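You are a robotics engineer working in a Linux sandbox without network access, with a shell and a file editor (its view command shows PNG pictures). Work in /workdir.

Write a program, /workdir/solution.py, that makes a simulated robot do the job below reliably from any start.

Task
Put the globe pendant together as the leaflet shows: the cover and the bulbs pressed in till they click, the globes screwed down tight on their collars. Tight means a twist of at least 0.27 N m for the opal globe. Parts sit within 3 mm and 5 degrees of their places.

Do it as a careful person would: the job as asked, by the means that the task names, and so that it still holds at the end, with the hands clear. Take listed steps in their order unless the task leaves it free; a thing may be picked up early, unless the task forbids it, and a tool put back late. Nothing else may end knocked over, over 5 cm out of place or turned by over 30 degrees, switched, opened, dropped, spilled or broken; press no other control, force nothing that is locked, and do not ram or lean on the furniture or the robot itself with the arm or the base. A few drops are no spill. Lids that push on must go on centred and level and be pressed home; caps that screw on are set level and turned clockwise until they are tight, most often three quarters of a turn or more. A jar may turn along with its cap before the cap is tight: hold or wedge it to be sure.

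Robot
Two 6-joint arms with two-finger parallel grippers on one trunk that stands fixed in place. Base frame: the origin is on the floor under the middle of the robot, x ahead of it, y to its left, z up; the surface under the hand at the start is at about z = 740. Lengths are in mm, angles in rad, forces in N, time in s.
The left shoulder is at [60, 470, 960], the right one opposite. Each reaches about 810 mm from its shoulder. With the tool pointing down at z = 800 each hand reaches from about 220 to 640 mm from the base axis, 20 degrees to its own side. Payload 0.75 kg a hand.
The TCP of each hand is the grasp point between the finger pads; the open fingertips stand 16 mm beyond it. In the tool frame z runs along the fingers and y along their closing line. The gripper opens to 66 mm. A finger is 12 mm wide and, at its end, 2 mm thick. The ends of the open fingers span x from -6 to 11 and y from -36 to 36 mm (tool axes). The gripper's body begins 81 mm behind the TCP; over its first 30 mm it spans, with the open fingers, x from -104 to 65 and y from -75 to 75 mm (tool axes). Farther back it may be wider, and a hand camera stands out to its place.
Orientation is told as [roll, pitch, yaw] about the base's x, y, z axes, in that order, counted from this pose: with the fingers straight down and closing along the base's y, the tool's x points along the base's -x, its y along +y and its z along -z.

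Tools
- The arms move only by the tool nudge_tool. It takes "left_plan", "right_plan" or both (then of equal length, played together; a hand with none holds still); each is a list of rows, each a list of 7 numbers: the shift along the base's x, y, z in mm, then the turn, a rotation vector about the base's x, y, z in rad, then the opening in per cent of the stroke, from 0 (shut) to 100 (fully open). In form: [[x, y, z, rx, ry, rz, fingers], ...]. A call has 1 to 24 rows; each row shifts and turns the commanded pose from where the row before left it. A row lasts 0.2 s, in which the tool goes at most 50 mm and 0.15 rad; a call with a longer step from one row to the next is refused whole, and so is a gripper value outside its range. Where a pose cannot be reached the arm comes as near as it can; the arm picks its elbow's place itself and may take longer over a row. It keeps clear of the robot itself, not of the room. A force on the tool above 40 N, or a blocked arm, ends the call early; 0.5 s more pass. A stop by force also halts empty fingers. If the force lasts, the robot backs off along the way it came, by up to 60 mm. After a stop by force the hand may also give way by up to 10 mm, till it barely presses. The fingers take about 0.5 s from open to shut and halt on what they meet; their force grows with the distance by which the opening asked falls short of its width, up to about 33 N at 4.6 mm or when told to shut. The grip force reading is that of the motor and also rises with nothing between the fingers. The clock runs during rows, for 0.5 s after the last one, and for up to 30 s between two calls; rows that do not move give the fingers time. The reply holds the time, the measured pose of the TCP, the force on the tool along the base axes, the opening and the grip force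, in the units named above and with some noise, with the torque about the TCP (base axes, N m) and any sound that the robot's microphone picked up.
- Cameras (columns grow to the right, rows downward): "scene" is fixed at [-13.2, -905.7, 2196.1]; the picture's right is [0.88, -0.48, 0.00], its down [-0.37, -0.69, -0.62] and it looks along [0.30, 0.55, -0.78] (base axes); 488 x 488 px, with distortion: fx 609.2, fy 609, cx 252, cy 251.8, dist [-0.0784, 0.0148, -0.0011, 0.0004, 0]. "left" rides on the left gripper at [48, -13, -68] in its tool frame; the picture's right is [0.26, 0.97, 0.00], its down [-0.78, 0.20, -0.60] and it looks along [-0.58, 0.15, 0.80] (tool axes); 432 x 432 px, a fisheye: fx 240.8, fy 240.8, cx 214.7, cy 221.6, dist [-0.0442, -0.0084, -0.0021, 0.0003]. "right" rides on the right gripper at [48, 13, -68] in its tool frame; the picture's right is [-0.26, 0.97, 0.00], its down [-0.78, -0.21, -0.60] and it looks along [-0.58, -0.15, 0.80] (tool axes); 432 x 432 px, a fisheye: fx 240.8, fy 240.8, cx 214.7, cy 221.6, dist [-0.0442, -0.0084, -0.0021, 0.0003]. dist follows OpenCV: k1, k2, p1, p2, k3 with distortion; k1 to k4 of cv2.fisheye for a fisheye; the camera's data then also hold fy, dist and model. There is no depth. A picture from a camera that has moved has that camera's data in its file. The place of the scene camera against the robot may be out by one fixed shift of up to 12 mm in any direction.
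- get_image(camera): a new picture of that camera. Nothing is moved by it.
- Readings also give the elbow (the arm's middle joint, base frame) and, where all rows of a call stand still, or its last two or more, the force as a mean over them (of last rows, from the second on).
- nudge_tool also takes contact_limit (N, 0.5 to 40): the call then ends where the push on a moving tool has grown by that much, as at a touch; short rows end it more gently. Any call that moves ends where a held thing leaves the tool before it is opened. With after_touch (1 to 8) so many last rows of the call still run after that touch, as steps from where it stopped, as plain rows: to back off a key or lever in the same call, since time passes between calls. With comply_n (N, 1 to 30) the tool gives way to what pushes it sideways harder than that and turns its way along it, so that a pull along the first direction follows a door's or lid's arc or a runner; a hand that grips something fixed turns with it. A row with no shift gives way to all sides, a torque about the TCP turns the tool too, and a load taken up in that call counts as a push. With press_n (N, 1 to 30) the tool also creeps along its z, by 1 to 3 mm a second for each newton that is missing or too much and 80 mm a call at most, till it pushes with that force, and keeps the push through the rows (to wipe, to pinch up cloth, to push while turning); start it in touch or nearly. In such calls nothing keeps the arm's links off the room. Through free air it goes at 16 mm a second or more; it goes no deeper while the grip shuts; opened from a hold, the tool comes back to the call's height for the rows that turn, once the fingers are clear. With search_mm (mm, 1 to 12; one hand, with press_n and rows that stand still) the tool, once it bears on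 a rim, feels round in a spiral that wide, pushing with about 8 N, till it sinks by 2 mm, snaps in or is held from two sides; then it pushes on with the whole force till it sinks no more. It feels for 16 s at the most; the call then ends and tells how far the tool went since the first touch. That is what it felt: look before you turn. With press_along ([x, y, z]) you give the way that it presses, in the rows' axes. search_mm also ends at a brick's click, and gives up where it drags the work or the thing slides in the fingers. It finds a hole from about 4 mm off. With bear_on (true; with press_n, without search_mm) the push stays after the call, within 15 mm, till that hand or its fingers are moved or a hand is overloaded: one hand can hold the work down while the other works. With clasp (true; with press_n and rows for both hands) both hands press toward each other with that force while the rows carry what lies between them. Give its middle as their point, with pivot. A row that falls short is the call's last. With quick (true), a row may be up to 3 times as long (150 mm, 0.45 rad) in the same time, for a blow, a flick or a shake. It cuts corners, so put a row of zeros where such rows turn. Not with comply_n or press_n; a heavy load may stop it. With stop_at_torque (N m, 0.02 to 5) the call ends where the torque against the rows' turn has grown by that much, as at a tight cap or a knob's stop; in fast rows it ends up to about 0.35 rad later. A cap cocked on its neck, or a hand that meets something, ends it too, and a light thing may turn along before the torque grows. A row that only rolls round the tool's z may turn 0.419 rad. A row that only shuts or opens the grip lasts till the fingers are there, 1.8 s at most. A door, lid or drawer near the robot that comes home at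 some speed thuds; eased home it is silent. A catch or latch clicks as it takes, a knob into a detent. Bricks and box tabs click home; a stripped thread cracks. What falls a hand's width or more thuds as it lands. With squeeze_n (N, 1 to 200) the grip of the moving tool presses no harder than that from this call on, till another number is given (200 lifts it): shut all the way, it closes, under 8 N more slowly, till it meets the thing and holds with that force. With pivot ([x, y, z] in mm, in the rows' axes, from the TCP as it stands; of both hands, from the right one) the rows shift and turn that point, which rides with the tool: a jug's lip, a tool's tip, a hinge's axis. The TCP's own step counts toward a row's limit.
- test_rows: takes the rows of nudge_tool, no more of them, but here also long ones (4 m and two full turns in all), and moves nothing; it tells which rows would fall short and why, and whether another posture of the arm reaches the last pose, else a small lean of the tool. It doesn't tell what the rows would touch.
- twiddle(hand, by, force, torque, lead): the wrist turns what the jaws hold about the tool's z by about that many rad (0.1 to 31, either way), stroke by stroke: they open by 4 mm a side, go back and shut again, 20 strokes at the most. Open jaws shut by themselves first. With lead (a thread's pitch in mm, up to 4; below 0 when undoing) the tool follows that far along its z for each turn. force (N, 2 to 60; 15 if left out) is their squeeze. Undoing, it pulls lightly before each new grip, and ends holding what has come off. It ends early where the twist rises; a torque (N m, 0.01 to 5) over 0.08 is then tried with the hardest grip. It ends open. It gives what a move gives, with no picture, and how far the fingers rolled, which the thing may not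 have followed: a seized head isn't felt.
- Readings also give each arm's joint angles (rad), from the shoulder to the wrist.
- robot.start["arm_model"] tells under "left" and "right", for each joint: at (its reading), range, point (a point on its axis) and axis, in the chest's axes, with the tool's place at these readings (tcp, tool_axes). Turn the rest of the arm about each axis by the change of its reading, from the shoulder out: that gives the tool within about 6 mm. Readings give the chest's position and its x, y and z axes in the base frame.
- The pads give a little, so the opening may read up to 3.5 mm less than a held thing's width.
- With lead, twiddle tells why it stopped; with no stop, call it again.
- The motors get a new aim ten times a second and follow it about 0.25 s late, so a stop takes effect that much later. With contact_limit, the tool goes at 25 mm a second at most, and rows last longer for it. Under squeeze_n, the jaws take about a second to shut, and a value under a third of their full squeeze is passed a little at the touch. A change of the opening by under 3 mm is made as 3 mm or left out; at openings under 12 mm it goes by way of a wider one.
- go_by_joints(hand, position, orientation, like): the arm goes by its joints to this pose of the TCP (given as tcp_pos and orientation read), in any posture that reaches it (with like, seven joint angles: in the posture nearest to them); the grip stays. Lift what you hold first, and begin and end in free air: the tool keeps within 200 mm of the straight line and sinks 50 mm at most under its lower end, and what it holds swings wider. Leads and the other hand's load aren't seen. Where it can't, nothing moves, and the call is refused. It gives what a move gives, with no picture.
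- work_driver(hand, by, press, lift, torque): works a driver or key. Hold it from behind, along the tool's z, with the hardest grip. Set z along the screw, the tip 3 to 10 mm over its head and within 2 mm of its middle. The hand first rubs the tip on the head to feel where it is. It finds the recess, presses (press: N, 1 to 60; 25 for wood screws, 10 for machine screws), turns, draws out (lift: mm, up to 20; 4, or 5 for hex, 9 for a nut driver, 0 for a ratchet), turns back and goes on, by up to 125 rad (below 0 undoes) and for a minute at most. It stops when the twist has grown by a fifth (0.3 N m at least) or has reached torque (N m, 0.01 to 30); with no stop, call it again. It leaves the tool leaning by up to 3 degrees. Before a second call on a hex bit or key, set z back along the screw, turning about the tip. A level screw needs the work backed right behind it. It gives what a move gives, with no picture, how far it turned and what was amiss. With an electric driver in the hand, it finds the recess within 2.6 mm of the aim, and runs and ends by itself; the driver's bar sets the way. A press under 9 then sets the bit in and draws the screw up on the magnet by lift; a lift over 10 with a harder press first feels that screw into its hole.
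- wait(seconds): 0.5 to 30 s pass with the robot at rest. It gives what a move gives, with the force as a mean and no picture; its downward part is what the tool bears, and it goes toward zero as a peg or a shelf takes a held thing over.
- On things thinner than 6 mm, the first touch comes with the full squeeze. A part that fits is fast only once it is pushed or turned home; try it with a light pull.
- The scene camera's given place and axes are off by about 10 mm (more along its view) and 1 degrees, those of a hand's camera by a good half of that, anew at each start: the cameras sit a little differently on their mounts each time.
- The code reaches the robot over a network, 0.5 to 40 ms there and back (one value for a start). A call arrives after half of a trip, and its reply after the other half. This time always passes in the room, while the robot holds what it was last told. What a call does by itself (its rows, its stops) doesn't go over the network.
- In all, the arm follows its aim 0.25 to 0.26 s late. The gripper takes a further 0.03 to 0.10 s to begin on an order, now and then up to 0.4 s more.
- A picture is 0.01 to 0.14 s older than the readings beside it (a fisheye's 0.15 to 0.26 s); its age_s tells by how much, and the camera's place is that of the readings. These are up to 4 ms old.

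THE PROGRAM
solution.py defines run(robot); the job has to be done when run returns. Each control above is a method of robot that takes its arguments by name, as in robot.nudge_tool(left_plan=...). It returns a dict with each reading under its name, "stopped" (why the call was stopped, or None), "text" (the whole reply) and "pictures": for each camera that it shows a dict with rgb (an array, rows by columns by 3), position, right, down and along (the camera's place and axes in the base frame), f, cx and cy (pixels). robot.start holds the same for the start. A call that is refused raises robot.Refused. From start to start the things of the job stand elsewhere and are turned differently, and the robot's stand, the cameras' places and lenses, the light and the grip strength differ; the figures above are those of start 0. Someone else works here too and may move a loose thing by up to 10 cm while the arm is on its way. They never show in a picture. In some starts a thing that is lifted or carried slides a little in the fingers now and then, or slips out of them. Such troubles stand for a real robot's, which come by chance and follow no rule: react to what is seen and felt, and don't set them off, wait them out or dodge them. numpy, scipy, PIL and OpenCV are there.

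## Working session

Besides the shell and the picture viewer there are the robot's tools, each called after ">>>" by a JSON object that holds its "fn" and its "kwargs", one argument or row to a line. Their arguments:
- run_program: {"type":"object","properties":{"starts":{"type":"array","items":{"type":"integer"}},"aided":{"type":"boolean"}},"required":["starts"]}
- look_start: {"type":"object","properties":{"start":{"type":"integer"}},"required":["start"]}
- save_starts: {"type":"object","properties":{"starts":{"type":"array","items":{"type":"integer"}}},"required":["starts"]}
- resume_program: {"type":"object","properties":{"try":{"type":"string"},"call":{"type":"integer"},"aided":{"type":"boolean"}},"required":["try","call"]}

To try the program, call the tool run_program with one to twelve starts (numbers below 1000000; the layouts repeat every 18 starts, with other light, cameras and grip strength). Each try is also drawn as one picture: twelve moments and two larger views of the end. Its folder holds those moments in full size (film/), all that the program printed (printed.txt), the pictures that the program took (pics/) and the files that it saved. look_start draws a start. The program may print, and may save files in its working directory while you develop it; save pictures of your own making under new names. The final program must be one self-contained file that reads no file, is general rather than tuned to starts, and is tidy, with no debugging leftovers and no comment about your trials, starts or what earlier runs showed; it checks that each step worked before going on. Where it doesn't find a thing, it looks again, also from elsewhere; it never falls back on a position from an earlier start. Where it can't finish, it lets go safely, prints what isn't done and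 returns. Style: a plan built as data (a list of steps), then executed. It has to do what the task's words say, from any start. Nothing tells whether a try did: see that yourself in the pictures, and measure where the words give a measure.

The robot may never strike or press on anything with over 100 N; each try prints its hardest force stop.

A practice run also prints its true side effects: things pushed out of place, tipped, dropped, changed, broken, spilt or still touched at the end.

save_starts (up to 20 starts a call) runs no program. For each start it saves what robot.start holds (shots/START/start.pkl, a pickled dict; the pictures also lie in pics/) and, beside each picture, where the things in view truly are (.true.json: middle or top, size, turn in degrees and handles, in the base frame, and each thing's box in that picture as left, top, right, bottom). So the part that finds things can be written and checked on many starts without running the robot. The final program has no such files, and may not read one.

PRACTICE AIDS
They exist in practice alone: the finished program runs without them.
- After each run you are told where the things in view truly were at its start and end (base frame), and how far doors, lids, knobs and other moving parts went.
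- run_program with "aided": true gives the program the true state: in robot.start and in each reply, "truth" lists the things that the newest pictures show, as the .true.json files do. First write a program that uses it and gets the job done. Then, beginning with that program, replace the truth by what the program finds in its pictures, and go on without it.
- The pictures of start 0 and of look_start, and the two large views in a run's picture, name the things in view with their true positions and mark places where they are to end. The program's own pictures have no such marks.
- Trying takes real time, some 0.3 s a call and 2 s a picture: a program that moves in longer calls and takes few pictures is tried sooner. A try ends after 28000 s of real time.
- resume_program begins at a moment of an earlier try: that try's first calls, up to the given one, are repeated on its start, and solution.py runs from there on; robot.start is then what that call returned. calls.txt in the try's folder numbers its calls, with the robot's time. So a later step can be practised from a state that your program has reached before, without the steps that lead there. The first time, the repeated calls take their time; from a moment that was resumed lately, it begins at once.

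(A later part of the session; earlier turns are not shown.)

>>> {"fn": "run_program", "kwargs": {
  "starts": [0,1,4,6,8,13],
  "aided": true
}}

```text
start 0: the program ran to its end; ended at 210 s after 134 calls; force stops 0; side effects: pl globe1 is still touched; picture: runs/006_start0/film.png
truly, at the start (base frame, mm): pendant canopy middle [545.0, 8.0, 803.0], turned -93.0 degrees; brass collar middle [305.0, 156.0, 744.0], turned 113.0 degrees; brass collar middle [373.0, 60.0, 744.0], turned -79.0 degrees; brass collar middle [397.0, -59.0, 744.0], turned 50.0 degrees; brass collar middle [642.0, 98.0, 744.0], turned 86.0 degrees; terminal cover middle [707.0, -176.0, 750.0], turned 0.0 degrees; capsule bulb middle [336.0, 36.0, 747.0], turned -40.0 degrees; opal globe middle [568.0, 627.0, 765.0], turned -7.0 degrees; capsule bulb middle [682.0, -120.0, 761.0], turned 102.0 degrees; opal globe middle [383.0, 133.0, 772.0], turned -173.0 degrees; capsule bulb middle [445.0, -321.0, 761.0], turned 23.0 degrees; opal globe middle [687.0, 412.0, 772.0], turned -137.0 degrees; capsule bulb middle [487.0, -282.0, 761.0], turned 174.0 degrees; opal globe middle [272.0, 396.0, 768.0], turned 23.0 degrees; bulb holder middle [540.0, -320.0, 750.0], turned -90.0 degrees; globe holder middle [537.0, 347.0, 752.0], turned -112.0 degrees
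truly, at the end (base frame, mm): pendant canopy middle [514.0, 16.0, 803.0], turned -96.0 degrees; brass collar middle [531.0, 165.0, 819.0], turned 130.0 degrees; brass collar middle [373.0, 60.0, 744.0], turned -79.0 degrees; brass collar middle [397.0, -59.0, 744.0], turned 50.0 degrees; brass collar middle [642.0, 98.0, 744.0], turned 86.0 degrees; terminal cover middle [707.0, -176.0, 750.0], turned 0.0 degrees; capsule bulb middle [336.0, 36.0, 747.0], turned -40.0 degrees; opal globe middle [568.0, 627.0, 765.0], turned -7.0 degrees; capsule bulb middle [682.0, -120.0, 761.0], turned 102.0 degrees; opal globe middle [530.0, 165.0, 856.0], turned 147.0 degrees; capsule bulb middle [445.0, -321.0, 761.0], turned 23.0 degrees; opal globe middle [687.0, 412.0, 772.0], turned -137.0 degrees; capsule bulb middle [487.0, -282.0, 761.0], turned 174.0 degrees; opal globe middle [272.0, 396.0, 768.0], turned 23.0 degrees; globe holder middle [537.0, 347.0, 752.0], turned -112.0 degrees; bulb holder middle [540.0, -320.0, 750.0], turned -90.0 degrees
117. ] 6.0 0 
2 90.0 lag 0.2 z 862.6 w 56.5 F [-13.6   7.6   1. ] M [-0.3, -0.63, 0.05] obj [-150.1   -0.2  117. ] -17.0 0 
2 67.5 lag 0.1 z 862.4 w 56.4 F [-10.2   5.3  -0.3] M [-0.26, -0.3, 0.06] obj [-150.1   -0.2  117. ] -39.0 0 
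2 45.0 lag 0.1 z 862.0 w 56.4 F [-15.7   9.8  -0.4] M [-0.19, -0.3, 0.01] obj [-150.1   -0.2  117. ] -62.0 0 
2 22.5 lag 0.2 z 862.0 w 56.3 F [-11.6   5.9 -12.3] M [0.46, -0.28, 0.07] obj [-150.1   -0.2  117. ] -84.0 0 
2 0.0 lag 0.2 z 861.1 w 56.3 F [-18.7  10.5  -3.3] M [0.2, -0.53, 0.02] obj [-150.    -1.2  117. ] -107.0 0 
2 -22.5 lag 0.4 z 861.4 w 56.3 F [ 9.1 -6.3  0.7] M [0.31, -0.44, 0.08] obj [-150.1   -0.2  117. ] -129.0 0 
2 -45.0 lag 0.4 z 861.9 w 56.2 F [-15.5   9.   -4.6] M [-0.05, -0.76, 0.11] obj [-150.     1.4  117. ] -151.0 1 
2 -67.5 lag 0.4 z 861.4 w 56.0 F [-9.6  6.9 -4.6] M [-0.2, -0.45, 0.09] obj [-150.     1.4  118. ] -174.0 2 
2 -90.0 lag 3.3 z 861.3 w 56.0 F [-14.6   8.8  -5.3] M [-0.46, -0.62, 0.51] obj [-149.    -1.2  118. ] 167.0 0 
2 -112.5 lag 3.3 z 859.5 w 55.4 F [-16.8  10.3  -5. ] M [-0.17, -0.18, 0.42] obj [-150.    -0.6  116. ] 161.0 0 
2 -135.0 lag 3.8 z 859.4 w 49.0 F [-16.5  10.8  -5.5] M [0.05, -0.22, 0.5] obj [-150.    -0.4  116. ] 163.0 0 
back z 863.4 w 65.9 F [-10.3   6.6  -0.7] M [-0.04, -0.14, -0.02] obj [-150.    -0.4  116. ] 162.0 0 
grip z 863.4 w 58.7 F [-11.8   8.4   0.3] M [-0.09, -0.37, 0.06] obj [-150.    -0.4  116. ] 163.0 0 
3 112.5 lag 6.1 z 862.9 w 56.6 F [-6.7  3.4 -5. ] M [0.12, -0.02, 0.94] obj [-150.    -0.4  116. ] 162.0 0 
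Traceback (most recent call last):
  File "solution.py", line 689, in run
    _inner_run(REC)
    ~~~~~~~~~~^^^^^
  File "solution.py", line 622, in run
    collar(L,[305,156],sock,0); globe(L,[383,133],sock,0,135,-135,22.5,5)
                                ~~~~~^^^^^^^^^^^^^^^^^^^^^^^^^^^^^^^^^^^^
  File "solution.py", line 605, in globe
    a.glide(*[P(e) for e in np.linspace(d+step,d,4)[1:]],load=np.array([0,0,-3,0,0,0.]),point=pt)
    ~~~~~~~^^^^^^^^^^^^^^^^^^^^^^^^^^^^^^^^^^^^^^^^^^^^^^^^^^^^^^^^^^^^^^^^^^^^^^^^^^^^^^^^^^^^^^
  File "solution.py", line 489, in glide
    return self.follow(path, **manner)
           ~~~~~~~~~~~^^^^^^^^^^^^^^^^
  File "solution.py", line 480, in follow
    raise Setback(f"the {self.hand} arm was stopped: {reply['stopped']}")
<run_path>.Setback: the left arm was stopped: stopped in row 7 (left hand): the arm was blocked; the commanded pose is now the measured one

real 223 s, cpu 1 s, 134 calls, 4 pics (5 s)

start 1: the program ran to its end; ended at 163 s after 172 calls; force stops 0; side effects: none; picture: runs/006_start1/film.png
truly, at the start (base frame, mm): pendant canopy middle [570.0, 0.0, 803.0], turned -90.0 degrees; brass collar middle [689.0, 128.0, 744.0], turned -162.0 degrees; brass collar middle [433.0, -174.0, 744.0], turned 29.0 degrees; brass collar middle [367.0, 269.0, 744.0], turned 164.0 degrees; brass collar middle [319.0, -210.0, 744.0], turned -85.0 degrees; terminal cover middle [448.0, 23.0, 750.0], turned -156.0 degrees; capsule bulb middle [625.0, -412.0, 761.0], turned -51.0 degrees; opal globe middle [687.0, 351.0, 772.0], turned -133.0 degrees; capsule bulb middle [356.0, -225.0, 761.0], turned -138.0 degrees; opal globe middle [555.0, 452.0, 772.0], turned 45.0 degrees; capsule bulb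 middle [675.0, -132.0, 761.0], turned 104.0 degrees; opal globe middle [344.0, 86.0, 768.0], turned 30.0 degrees; capsule bulb middle [387.0, -85.0, 761.0], turned 127.0 degrees; opal globe middle [671.0, 35.0, 772.0], turned 110.0 degrees; globe holder middle [558.0, 294.0, 752.0], turned -89.0 degrees; bulb holder middle [540.0, -320.0, 750.0], turned -90.0 degrees
truly, at the end (base frame, mm): pendant canopy middle [572.0, 0.0, 803.0], turned -89.0 degrees; brass collar middle [689.0, 128.0, 744.0], turned -162.0 degrees; brass collar middle [433.0, -174.0, 744.0], turned 29.0 degrees; brass collar middle [367.0, 269.0, 744.0], turned 164.0 degrees; brass collar middle [319.0, -210.0, 744.0], turned -85.0 degrees; terminal cover middle [448.0, 23.0, 750.0], turned -156.0 degrees; capsule bulb middle [573.0, -150.0, 844.0], turned -88.0 degrees; opal globe middle [687.0, 351.0, 772.0], turned -133.0 degrees; capsule bulb middle [356.0, -225.0, 761.0], turned -138.0 degrees; opal globe middle [555.0, 452.0, 772.0], turned 45.0 degrees; capsule bulb middle [675.0, -132.0, 761.0], turned 104.0 degrees; opal globe middle [344.0, 86.0, 768.0], turned 30.0 degrees; capsule bulb middle [387.0, -85.0, 761.0], turned 127.0 degrees; opal globe middle [671.0, 35.0, 772.0], turned 110.0 degrees; bulb holder middle [540.0, -320.0, 750.0], turned -90.0 degrees; leaflet middle [844.0, -19.0, 873.0], turned -91.0 degrees
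lifted z 864.4 w 13.0 F [ 0.3  0.4 -5.3] M [0.06, -0.16, -0.08] obj [413.  56. 106.] -51.0 1 
[3, 0, 0] [2.9 0.  2. ] [ 3.   1.2 -0.7] [ 3.7  3.8 11.2] 
[2, 0, 0] [ 1.9 -0.7  2.6] [ 1.1  2.1 -0.1] [-11.2  -6.8  -1.1] 
[1, 0, 0] [-0.  -1.3  2.5] [ 0.8  0.8 -1.6] [-6.6 -4.6  2.5] 
[0, 0, 0] [-0.  -0.   2.5] [-0.7 -0.6 -1.2] [2.6 2.  2. ] 
[-1, 0, 0] [-2.2  0.4  0.4] [-1.   0.2 -2.4] [4.  1.8 6. ] 
[-2, 0, 0] [-2.  -0.2  2.4] [-4.4  1.7  0.2] [-9.5 -6.5 -0.1] 
[-3, 0, 0] [-3.3 -0.1  2.6] [-4.1  1.1  1.3] [-6.6 -3.6  0.7] 
[0, 3, 0] [0.6 4.2 5.4] [-0.7  3.7 -0.7] [11.8  7.5  1.5] 
[0, 2, 0] [0.8 1.9 4. ] [ 0.5  0.7 -1.2] [2.8 1.8 5.1] 
[0, 1, 0] [-1.4  0.8  1.6] [-0.3  0.2 -0.7] [-4.2 -2.4  1.4] 
[0, -1, 0] [-0.2 -0.8  2.2] [ 0.5 -0.3  1.5] [-5.3 -3.9  1. ] 
[0, -2, 0] [ 0.8 -1.6  7.6] [-2.1 -1.2  1.1] [-4.3 -3.8  1.2] 
[0, 0, 6] [ 0.  -0.1  2.3] [-0.9 -1.1 -1.5] [-4.5 -3.3  0.6] 
[0, 0, 12] [ 0.5 -0.8  1.4] [ 0.5  0.1 -0.9] [8.3 4.6 2.9] 
[0, 0, 20] [-0.2  0.3  2. ] [0.5 1.3 1.4] [-3.  -2.   0.5] 
down z 869.5 w 13.0 F [2.4 3.  6. ] M [-0.16, 0.23, -0.04] obj [150.   1. 112.] -90.0 0 
down z 869.3 w 13.0 F [ 4.   2.9 11.1] M [-0.25, 0.31, -0.1] obj [150.   1. 112.] -90.0 0 
down z 869.3 w 13.0 F [-11.1  -7.7   3.4] M [0.03, -0.14, 0.08] obj [150.   1. 112.] -90.0 0 
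F3 z 867.5 w 13.0 F [-3.7 -3.9  0.9] M [0.03, -0.21, 0.05] obj [150.   0. 110.] -90.0 1 
F6 z 864.3 w 13.0 F [3.3 1.  3.3] M [-0.11, -0.06, -0.03] obj [150.   0. 107.] -90.0 1 
F9 z 862.6 w 13.0 F [ 2.6  0.6 13.3] M [-0.25, 0.03, -0.02] obj [150.   0. 105.] -91.0 1 
F12 z 862.5 w 13.0 F [ 3.2  1.4 16.4] M [-0.08, -0.09, 0.0] obj [150.   0. 105.] -91.0 1 
F15 z 862.3 w 13.0 F [ 5.   2.2 18. ] M [-0.09, -0.2, 0.12] obj [150.   0. 105.] -91.0 2 
F18 z 861.7 w 13.0 F [ 1.  -2.3 18.6] M [0.05, -0.31, 0.06] obj [151.  -1. 105.] -91.0 3 
F21 z 860.5 w 13.0 F [ 5.9  0.8 22. ] M [-0.08, -0.07, -0.01] obj [150.  -1. 104.] -91.0 4 heard: snap
F24 z 860.1 w 13.0 F [12.7  5.7 27.7] M [-0.23, 0.06, 0.02] obj [150.  -1. 104.] -91.0 4 
pull z 860.9 w 13.1 F [-3.6 -2.7  0.5] M [-0.09, 0.48, -0.05] obj [150.   1. 104.] -89.0 0 
left z 894.5 w 40.0 F [-0.3  0.5 -3.4] M [0.07, -0.18, 0.02] obj [150.   -1.6 104. ] -88.0 0 taken
real 170 s, cpu 1 s, 172 calls, 6 pics (9 s)

start 4: the program ran to its end; ended at 125 s after 118 calls; force stops 0; side effects: none; picture: runs/006_start4/film.png
truly, at the start (base frame, mm): pendant canopy middle [577.0, -59.0, 803.0], turned -80.0 degrees; brass collar middle [276.0, 64.0, 744.0], turned 144.0 degrees; brass collar middle [304.0, -156.0, 744.0], turned 99.0 degrees; brass collar middle [447.0, -11.0, 744.0], turned 157.0 degrees; brass collar middle [284.0, -303.0, 744.0], turned -86.0 degrees; terminal cover middle [575.0, -316.0, 750.0], turned 150.0 degrees; capsule bulb middle [541.0, -410.0, 761.0], turned -158.0 degrees; opal globe middle [401.0, -20.0, 772.0], turned -119.0 degrees; capsule bulb middle [389.0, -408.0, 761.0], turned 89.0 degrees; opal globe middle [545.0, 376.0, 772.0], turned -96.0 degrees; capsule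 bulb middle [467.0, -182.0, 761.0], turned -28.0 degrees; opal globe middle [628.0, 243.0, 772.0], turned 150.0 degrees; capsule bulb middle [433.0, -464.0, 761.0], turned -114.0 degrees; opal globe middle [363.0, 250.0, 772.0], turned 87.0 degrees; bulb holder middle [460.0, -368.0, 750.0], turned -99.0 degrees; globe holder middle [495.0, 260.0, 752.0], turned -90.0 degrees
truly, at the end (base frame, mm): pendant canopy middle [577.0, -59.0, 803.0], turned -80.0 degrees; brass collar middle [276.0, 64.0, 744.0], turned 144.0 degrees; brass collar middle [304.0, -156.0, 744.0], turned 99.0 degrees; brass collar middle [444.0, -11.0, 744.0], turned 155.0 degrees; brass collar middle [284.0, -303.0, 744.0], turned -86.0 degrees; terminal cover middle [575.0, -316.0, 750.0], turned 150.0 degrees; capsule bulb middle [541.0, -410.0, 761.0], turned -158.0 degrees; opal globe middle [471.0, 81.0, 770.0], turned 42.0 degrees; capsule bulb middle [389.0, -408.0, 761.0], turned 89.0 degrees; opal globe middle [545.0, 376.0, 772.0], turned -96.0 degrees; capsule bulb middle [467.0, -182.0, 761.0], turned -28.0 degrees; opal globe middle [628.0, 243.0, 772.0], turned 150.0 degrees; capsule bulb middle [433.0, -464.0, 761.0], turned -114.0 degrees; opal globe middle [363.0, 250.0, 772.0], turned 87.0 degrees; globe holder middle [495.0, 260.0, 752.0], turned -90.0 degrees; bulb holder middle [460.0, -368.0, 750.0], turned -99.0 degrees
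lifted z 839.8 w 43.7 F [ 0.   0.5 -5.4] M [0.12, -0.13, 0.08] obj [ -69.8 -119.7    4. ] 157.0 0 
hover z 970.4 w 43.7 F [-8.4 -6.5 -1.4] M [0.13, -0.12, -0.02] obj [ -69.8 -119.7    4. ] 157.0 0 
off [3, 0] z 969.8 w 43.7 F [-6.6 -4.6 -1.8] M [0.07, -0.2, 0.03] obj [ -69.8 -119.7    4. ] 157.0 0 
   down z 958.7 w 43.7 F [10.1  6.   0.5] M [-0.04, 0.18, 0.01] obj [ -69.8 -119.7    4. ] 157.0 0 
off [2, 0] z 968.1 w 43.7 F [ 7.3  4.9 -2.7] M [0.04, -0.02, -0.02] obj [ -69.8 -119.7    4. ] 157.0 0 
   down z 964.0 w 43.7 F [2.4 1.6 3.5] M [-0.06, 0.1, -0.04] obj [ -69.8 -119.7    4. ] 157.0 0 
off [1, 0] z 970.4 w 43.4 F [ 6.3  4.6 -2.1] M [0.1, -0.03, -0.01] obj [ -69.8 -119.7    4. ] 157.0 0 
   down z 966.7 w 43.4 F [0.9 0.9 1.4] M [-0.09, 0.07, -0.02] obj [ -69.8 -119.7    4. ] 157.0 0 
off [0, 3] z 971.4 w 43.4 F [-5.3 -3.8 -0.4] M [0.13, -0.12, -0.01] obj [ -69.8 -119.7    4. ] 157.0 0 
   down z 960.1 w 43.4 F [ 9.8  6.5 -0.2] M [-0.08, 0.13, 0.03] obj [ -69.8 -119.7    4. ] 157.0 0 
off [0, 2] z 970.3 w 43.4 F [ 1.3  0.9 -3.3] M [0.12, -0.11, 0.02] obj [ -69.8 -119.7    4. ] 157.0 0 
   down z 970.0 w 43.4 F [-9.4 -6.1 -2.2] M [0.07, -0.21, 0.0] obj [ -69.8 -119.7    4. ] 157.0 0 
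off [0, 1] z 970.7 w 43.4 F [ 8.6  6.2 -1. ] M [-0.01, 0.17, -0.03] obj [ -69.8 -119.7    4. ] 157.0 0 
   down z 970.7 w 43.4 F [0.1 0.9 1.2] M [-0.04, 0.17, -0.02] obj [ -69.8 -119.7    4. ] 157.0 0 
down z 965.2 w 43.4 F [4.4 2.7 1.1] M [-0.12, 0.08, 0.05] obj [ -69.8 -119.7    4. ] 157.0 0 
down z 964.5 w 43.4 F [2.8 2.4 1.9] M [-0.12, 0.08, 0.02] obj [ -69.8 -119.7    4. ] 157.0 0 
down z 963.0 w 43.4 F [3.5 2.6 0.8] M [-0.08, 0.15, 0.06] obj [ -69.8 -119.7    4. ] 157.0 0 
down z 963.1 w 43.4 F [2.1 2.8 1.9] M [-0.08, 0.13, 0.03] obj [ -69.8 -119.7    4. ] 157.0 0 
down z 960.9 w 43.4 F [3.6 2.2 2.1] M [-0.1, 0.11, 0.02] obj [ -69.8 -119.7    4. ] 157.0 0 
down z 960.0 w 43.4 F [3.6 3.  1.1] M [-0.12, 0.08, 0.02] obj [ -69.8 -119.7    4. ] 157.0 0 
left z 1012.0 w 56.4 F [ 0.6  0.6 -4.1] M [0.08, -0.17, 0.01] obj [ -70.4 -122.6    4. ] 155.0 0 
real 130 s, cpu 1 s, 118 calls, 15 pics (20 s)

start 6: the program ran to its end; ended at 269 s after 167 calls; force stops 0; side effects: none; picture: runs/006_start6/film.png
truly, at the start (base frame, mm): pendant canopy middle [600.0, -45.0, 803.0], turned -94.0 degrees; brass collar middle [326.0, 10.0, 744.0], turned 96.0 degrees; brass collar middle [459.0, 105.0, 744.0], turned -152.0 degrees; brass collar middle [346.0, -139.0, 744.0], turned 79.0 degrees; brass collar middle [226.0, -192.0, 744.0], turned -16.0 degrees; terminal cover middle [432.0, -366.0, 750.0], turned 76.0 degrees; capsule bulb middle [484.0, -487.0, 761.0], turned -154.0 degrees; opal globe middle [643.0, 215.0, 772.0], turned -54.0 degrees; capsule bulb middle [398.0, -250.0, 761.0], turned -169.0 degrees; opal globe middle [340.0, 247.0, 772.0], turned 89.0 degrees; capsule bulb middle [430.0, -158.0, 761.0], turned -2.0 degrees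; opal globe middle [368.0, 172.0, 772.0], turned -5.0 degrees; capsule bulb middle [491.0, -439.0, 747.0], turned -110.0 degrees; opal globe middle [263.0, 285.0, 772.0], turned 102.0 degrees; bulb holder middle [561.0, -413.0, 750.0], turned -109.0 degrees; globe holder middle [495.0, 260.0, 752.0], turned -90.0 degrees
truly, at the end (base frame, mm): pendant canopy middle [499.0, 8.0, 803.0], turned -122.0 degrees; brass collar middle [326.0, 10.0, 744.0], turned 96.0 degrees; brass collar middle [531.0, 58.0, 854.0], turned -143.0 degrees; brass collar middle [336.0, -137.0, 744.0], turned 90.0 degrees; brass collar middle [226.0, -192.0, 744.0], turned -16.0 degrees; terminal cover middle [432.0, -366.0, 750.0], turned 76.0 degrees; capsule bulb middle [484.0, -487.0, 761.0], turned -154.0 degrees; opal globe middle [531.0, 59.0, 891.0], turned -101.0 degrees; capsule bulb middle [398.0, -250.0, 761.0], turned -169.0 degrees; opal globe middle [340.0, 247.0, 772.0], turned 89.0 degrees; capsule bulb middle [361.0, -105.0, 747.0], turned -33.0 degrees; opal globe middle [368.0, 172.0, 772.0], turned -5.0 degrees; capsule bulb middle [491.0, -439.0, 747.0], turned -110.0 degrees; opal globe middle [263.0, 285.0, 772.0], turned 101.0 degrees; globe holder middle [494.0, 276.0, 752.0], turned -85.0 degrees; leaflet middle [785.0, -118.0, 873.0], turned -87.0 degrees
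4] obj [-60.   -0.1 151. ] -40.0 0 
9 -36 lag 0.4 z 897.8 w 56.7 F [-9.6  2.7  3.2] M [-0.02, -0.46, 0.85] obj [-60.   -0.1 151. ] -61.0 0 
back z 897.6 w 65.9 F [-8.   8.5  0.5] M [-0.1, -0.11, -0.2] obj [-60.   -0.1 151. ] -61.0 0 
grip z 897.4 w 58.0 F [-0.6 -0.1  1.9] M [-0.05, 0.2, -0.01] obj [-60.   -0.1 151. ] -61.0 0 
10 12 lag 2.1 z 894.8 w 54.6 F [ 12.9 -13.1  -1.6] M [0.2, 0.24, 0.66] obj [-60.2  -0.2 151. ] -65.0 0 
10 -12 lag 1.4 z 893.2 w 54.4 F [-8.7  0.7  2.1] M [0.11, -0.34, 1.09] obj [-59.3  -0.2 151. ] -73.0 0 
10 -36 lag 1.3 z 891.7 w 53.5 F [-12.5   1.6   0.9] M [-0.05, -0.01, 1.14] obj [-59.5   0.8 151. ] -75.0 0 
back z 899.1 w 65.9 F [  9.4 -11.3  -2.4] M [0.05, 0.13, 0.17] obj [-60.5   0.6 151. ] -75.0 0 
grip z 898.9 w 57.1 F [  8.6 -10.1   1.3] M [0.09, 0.05, 0.13] obj [-60.5   0.6 151. ] -75.0 0 
11 12 lag 2.4 z 897.5 w 55.2 F [  9.4 -11.9  -0.6] M [0.14, 0.11, 0.84] obj [-60.2  -0.5 151. ] -79.0 0 
11 -12 lag 1.4 z 895.8 w 53.8 F [-7.4  1.2  1.3] M [0.17, -0.41, 1.24] obj [-60.2  -0.6 151. ] -84.0 0 
11 -36 lag -0.1 z 895.6 w 51.4 F [-10.3  -0.6   1.1] M [-0.11, -0.07, 1.0] obj [-59.5  -0.4 151. ] -85.0 0 
back z 897.1 w 65.9 F [-3.5  4.9  0.9] M [-0.04, -0.07, -0.14] obj [-60.4  -0.7 151. ] -85.0 0 
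grip z 897.0 w 57.1 F [-3.3  4.1  2. ] M [0.13, -0.12, 0.16] obj [-60.4  -0.7 151. ] -85.0 0 
12 12 lag 3.1 z 895.9 w 55.6 F [ 10.8 -14.8  -1. ] M [0.14, 0.08, 0.93] obj [-60.4  -0.7 151. ] -88.0 0 
12 -12 lag 1.3 z 893.3 w 53.8 F [-2.3 -3.   2.3] M [0.18, -0.24, 0.95] obj [-59.6  -0.3 151. ] -91.0 0 
12 -36 lag 0.3 z 891.5 w 52.9 F [-9.  -0.6  3.1] M [0.14, -0.16, 1.04] obj [-60.   -0.4 151. ] -92.0 0 
back z 899.1 w 65.9 F [ 6.5 -6.3 -3.9] M [-0.05, -0.11, -0.16] obj [-60.   -0.4 151. ] -92.0 0 
grip z 899.2 w 58.4 F [ 6.  -4.9 -1.3] M [-0.17, -0.03, -0.33] obj [-60.   -0.4 151. ] -92.0 0 
13 12 lag 3.1 z 897.7 w 56.7 F [ 10.4 -12.3   0.5] M [0.19, 0.04, 0.97] obj [-60.8   0.3 151. ] -94.0 0 
13 -12 lag 0.5 z 896.5 w 54.6 F [-3.6 -0.3  0.5] M [-0.12, -0.03, 0.3] obj [-59.5   0.2 151. ] -98.0 0 
13 -36 lag 0.3 z 895.7 w 52.9 F [-7.6 -2.   0.2] M [-0.16, 0.06, 0.85] obj [-60.5  -0.2 151. ] -101.0 0 
eased z 895.8 w 52.7 F [ 6.2 -8.7 -4.5] M [-0.1, 0.17, 0.1] obj [-60.5  -0.2 151. ] -101.0 0 
pull z 896.4 w 52.7 F [ -1.   -2.4 -11.4] M [-0.35, 0.26, -0.51] obj [-60.2   1.2 151. ] -101.0 0 
left z 928.5 w 65.7 F [ 9.8 -5.  -4.4] M [-0.03, -0.12, 0.2] obj [-60.2   0.1 151. ] -101.0 0 taken
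real 347 s, cpu 1 s, 167 calls, 5 pics (7 s)

start 8: the program ran to its end; ended at 99 s after 91 calls; force stops 0; side effects: none; picture: runs/006_start8/film.png
truly, at the start (base frame, mm): pendant canopy middle [523.0, 46.0, 803.0], turned -93.0 degrees; brass collar middle [393.0, -68.0, 744.0], turned 164.0 degrees; brass collar middle [323.0, 128.0, 744.0], turned -23.0 degrees; brass collar middle [418.0, -168.0, 744.0], turned 83.0 degrees; brass collar middle [618.0, -291.0, 744.0], turned -84.0 degrees; terminal cover middle [328.0, 41.0, 750.0], turned 54.0 degrees; capsule bulb middle [618.0, -207.0, 761.0], turned -106.0 degrees; opal globe middle [503.0, 505.0, 772.0], turned 2.0 degrees; capsule bulb middle [622.0, -297.0, 761.0], turned 33.0 degrees; opal globe middle [613.0, 418.0, 772.0], turned -166.0 degrees; capsule bulb middle [404.0, -174.0, 770.0], turned -165.0 degrees; opal globe middle [640.0, 128.0, 772.0], turned -114.0 degrees; capsule bulb middle [571.0, -264.0, 748.0], turned -79.0 degrees; opal globe middle [336.0, 338.0, 772.0], turned -99.0 degrees; bulb holder middle [504.0, -268.0, 750.0], turned -92.0 degrees; globe holder middle [485.0, 401.0, 752.0], turned -97.0 degrees
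truly, at the end (base frame, mm): pendant canopy middle [526.0, 46.0, 803.0], turned -95.0 degrees; brass collar middle [393.0, -68.0, 744.0], turned 164.0 degrees; brass collar middle [323.0, 128.0, 744.0], turned -23.0 degrees; brass collar middle [418.0, -168.0, 744.0], turned 83.0 degrees; brass collar middle [618.0, -291.0, 744.0], turned -84.0 degrees; terminal cover middle [526.0, 46.0, 766.0], turned 87.0 degrees; capsule bulb middle [618.0, -207.0, 761.0], turned -106.0 degrees; opal globe middle [503.0, 505.0, 772.0], turned 2.0 degrees; capsule bulb middle [622.0, -297.0, 761.0], turned 33.0 degrees; opal globe middle [613.0, 418.0, 772.0], turned -166.0 degrees; capsule bulb middle [404.0, -174.0, 770.0], turned -165.0 degrees; opal globe middle [640.0, 128.0, 772.0], turned -114.0 degrees; capsule bulb middle [571.0, -264.0, 748.0], turned -79.0 degrees; opal globe middle [336.0, 338.0, 772.0], turned -99.0 degrees; bulb holder middle [504.0, -268.0, 750.0], turned -92.0 degrees; leaflet middle [807.0, 58.0, 873.0], turned -93.0 degrees
-3.9  6.2  2.6] M [-0.12, 0.09, -0.07] obj [-0.1  1.  41. ] 87.0 1 
off [3, 0] z 791.5 w 44.8 F [-3.7  5.1  2.7] M [0.12, -0.08, 0.13] obj [-0.2  4.  41. ] 87.0 0 
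   down z 790.9 w 44.8 F [-0.2 -1.9  7. ] M [0.14, 0.07, 0.22] obj [-0.2  4.  40. ] 87.0 1 
off [2, 0] z 790.1 w 44.8 F [-4.9  6.3  2.8] M [-0.16, 0.15, -0.13] obj [-1.1  1.9 39. ] 87.0 1 
   down z 790.0 w 44.8 F [-4.   4.2 11.6] M [0.01, 0.06, -0.01] obj [-1.1  1.9 39. ] 87.0 0 
off [1, 0] z 793.2 w 44.8 F [ 4.5 -8.3 -3.9] M [0.04, 0.0, 0.14] obj [-0.1  2.  42. ] 87.0 0 
   down z 789.9 w 44.8 F [-4.2  5.4  2.5] M [-0.04, 0.05, -0.07] obj [-0.1  1.  39. ] 87.0 1 
off [0, 3] z 792.8 w 44.8 F [ 2.6 -3.3 -4.2] M [0.02, -0.02, 0.08] obj [-3.   0.8 42. ] 87.0 0 
   down z 790.9 w 44.8 F [-5.1  7.7  2.8] M [-0.07, 0.03, -0.15] obj [-2.   0.9 40. ] 87.0 1 
off [0, 2] z 792.3 w 44.8 F [-3.4  7.5  2.3] M [-0.09, 0.02, -0.21] obj [-2.  -0.1 41. ] 87.0 1 
   down z 787.6 w 44.8 F [-2.5  5.1  4.2] M [0.11, 0.03, 0.17] obj [-1.  -0.1 37. ] 87.0 0 
off [0, 1] z 794.2 w 44.8 F [-4.6  7.1  3.8] M [-0.12, 0.09, -0.08] obj [ 2.8  3.2 43. ] 87.0 0 
   down z 789.3 w 44.8 F [-0.4  0.   4.1] M [0.05, 0.0, 0.06] obj [ 0.9  1.1 38. ] 87.0 0 
down z 790.3 w 44.8 F [-1.7 -0.5  7.5] M [0.0, 0.17, 0.07] obj [ 0.8  3.  39. ] 87.0 0 
down z 790.2 w 44.8 F [-10.6  11.6   9.9] M [0.09, 0.08, -0.1] obj [ 0.9  2.  39. ] 87.0 0 
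down z 790.2 w 44.8 F [-10.1  10.2  10. ] M [0.12, 0.11, -0.09] obj [ 0.9  2.  39. ] 87.0 0 
down z 790.2 w 44.8 F [-9.5 11.1 10. ] M [0.08, 0.12, -0.1] obj [ 0.9  2.  39. ] 87.0 0 
F3 z 786.9 w 44.8 F [ 5.1 -4.1 -1.1] M [-0.04, -0.27, -0.13] obj [-0.9 -1.1 36. ] 87.0 1 
F6 z 781.0 w 44.8 F [0.3 4.  5.7] M [-0.12, -0.19, -0.39] obj [ 0.  0. 30.] 88.0 2 
F9 z 778.0 w 44.8 F [ 3.1 -0.5 12.3] M [0.11, -0.42, -0.18] obj [ 0.  0. 27.] 88.0 2 
F12 z 776.7 w 44.8 F [ 5.8 -5.9 16.3] M [0.5, -0.25, 0.18] obj [-0.1  1.  26. ] 88.0 1 heard: snap
F15 z 776.5 w 44.8 F [ 4.8 -1.2 20.6] M [0.27, -0.49, -0.37] obj [ 0.  0. 26.] 88.0 1 
F18 z 776.4 w 45.0 F [11.9 -8.8 24.8] M [0.19, -0.48, -0.52] obj [ 0.  0. 26.] 88.0 1 
F21 z 773.8 w 45.4 F [ 14.9 -10.5  25.6] M [0.37, -0.31, -0.19] obj [ 0.  0. 26.] 88.0 0 
F24 z 773.5 w 45.4 F [ 14.3 -11.7  30.6] M [0.47, -0.43, -0.37] obj [ 0.  0. 26.] 88.0 0 
pull z 772.8 w 44.6 F [-5.   3.3 -2.3] M [-0.14, 0.29, 0.54] obj [ 0. -0. 26.] 87.0 0 
left z 818.5 w 55.7 F [ 4.3 -7.4 -5.5] M [-0.07, 0.06, -0.17] obj [ 0. -0. 26.] 87.0 0 taken
real 107 s, cpu 0 s, 91 calls, 4 pics (5 s)

start 13: the program ran to its end; ended at 20 s after 16 calls; force stops 0; side effects: none; picture: runs/006_start13/film.png
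truly, at the start (base frame, mm): pendant canopy middle [528.0, 39.0, 803.0], turned -90.0 degrees; brass collar middle [400.0, -66.0, 744.0], turned -157.0 degrees; brass collar middle [628.0, 57.0, 744.0], turned 13.0 degrees; brass collar middle [343.0, 280.0, 744.0], turned 170.0 degrees; brass collar middle [299.0, -179.0, 744.0], turned -54.0 degrees; terminal cover middle [254.0, -85.0, 750.0], turned -134.0 degrees; capsule bulb middle [620.0, -131.0, 761.0], turned -117.0 degrees; opal globe middle [620.0, 452.0, 772.0], turned -43.0 degrees; capsule bulb middle [544.0, -276.0, 761.0], turned 15.0 degrees; opal globe middle [365.0, 430.0, 772.0], turned 156.0 degrees; capsule bulb middle [380.0, -332.0, 761.0], turned -27.0 degrees; opal globe middle [354.0, 282.0, 781.0], turned -166.0 degrees; opal globe middle [618.0, 326.0, 772.0], turned -175.0 degrees; globe holder middle [495.0, 360.0, 752.0], turned -90.0 degrees; bulb holder middle [490.0, -270.0, 750.0], turned -90.0 degrees
truly, at the end (base frame, mm): pendant canopy middle [474.0, 48.0, 803.0], turned -104.0 degrees; brass collar middle [373.0, -60.0, 744.0], turned -158.0 degrees; brass collar middle [628.0, 57.0, 744.0], turned 13.0 degrees; brass collar middle [343.0, 280.0, 744.0], turned 170.0 degrees; brass collar middle [299.0, -179.0, 744.0], turned -54.0 degrees; terminal cover middle [254.0, -85.0, 750.0], turned -134.0 degrees; capsule bulb middle [620.0, -131.0, 761.0], turned -117.0 degrees; opal globe middle [620.0, 452.0, 772.0], turned -43.0 degrees; capsule bulb middle [544.0, -276.0, 761.0], turned 15.0 degrees; opal globe middle [365.0, 430.0, 772.0], turned 156.0 degrees; capsule bulb middle [380.0, -332.0, 761.0], turned -27.0 degrees; opal globe middle [354.0, 282.0,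 781.0], turned -166.0 degrees; capsule bulb middle [480.0, -398.0, 761.0], turned 113.0 degrees; opal globe middle [618.0, 326.0, 772.0], turned -175.0 degrees; bulb holder middle [490.0, -270.0, 750.0], turned -90.0 degrees; globe holder middle [495.0, 360.0, 752.0], turned -90.0 degrees
grip z 775.0 w 21.2 F [-7.9 -7.5  5.5] M [0.29, -0.12, 0.36] obj [ 0.  0. 63.] -90.0 0 
1 [-14.9   0.2  -0.9] [13.8  3.1  0. ] [519.0, 40.0, 803.0] 
2 [-26.4   2.4  -0.8] [13.5  4.2  0.3] [513.0, 42.0, 803.0] 
3 [-38.7   4.1  -1. ] [12.2  3.6 -0.8] [506.0, 43.0, 803.0] 
4 [-48.9   5.3  -1.1] [13.2  3.4  0. ] [500.0, 44.0, 803.0] 
5 [-60.2   6.7  -0.9] [12.8  5.   0.5] [493.0, 45.0, 803.0] 
6 [-71.7   7.9  -0.9] [12.1  4.5 -2.2] [487.0, 45.0, 803.0] 
7 [-82.8   9.   -0.9] [11.7  7.7 -0.5] [480.0, 46.0, 803.0] 
8 [-94.3  10.2  -1.9] [10.7  5.6  0.8] [474.0, 46.0, 803.0] 
Traceback (most recent call last):
  File "solution.py", line 689, in run
    _inner_run(REC)
    ~~~~~~~~~~^^^^^
  File "solution.py", line 618, in run
    a.glide(shifted(T,[-10*k,0,0]),speed=40,load=np.array([-8.,0,0,0,0,0])); print(k,a.pose[:3,3]-T[:3,3],a.force,near(last()['truth'],'canopy',[0,0])['centre'],ex())
    ~~~~~~~^^^^^^^^^^^^^^^^^^^^^^^^^^^^^^^^^^^^^^^^^^^^^^^^^^^^^^^^^^^^^^^^
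  File "solution.py", line 489, in glide
    return self.follow(path, **manner)
           ~~~~~~~~~~~^^^^^^^^^^^^^^^^
  File "solution.py", line 480, in follow
    raise Setback(f"the {self.hand} arm was stopped: {reply['stopped']}")
<run_path>.Setback: the right arm was stopped: stopped in row 4 (right hand): the held thing left the tool; the commanded pose is now the measured one

real 20 s, cpu 0 s, 16 calls, 2 pics (3 s)
```

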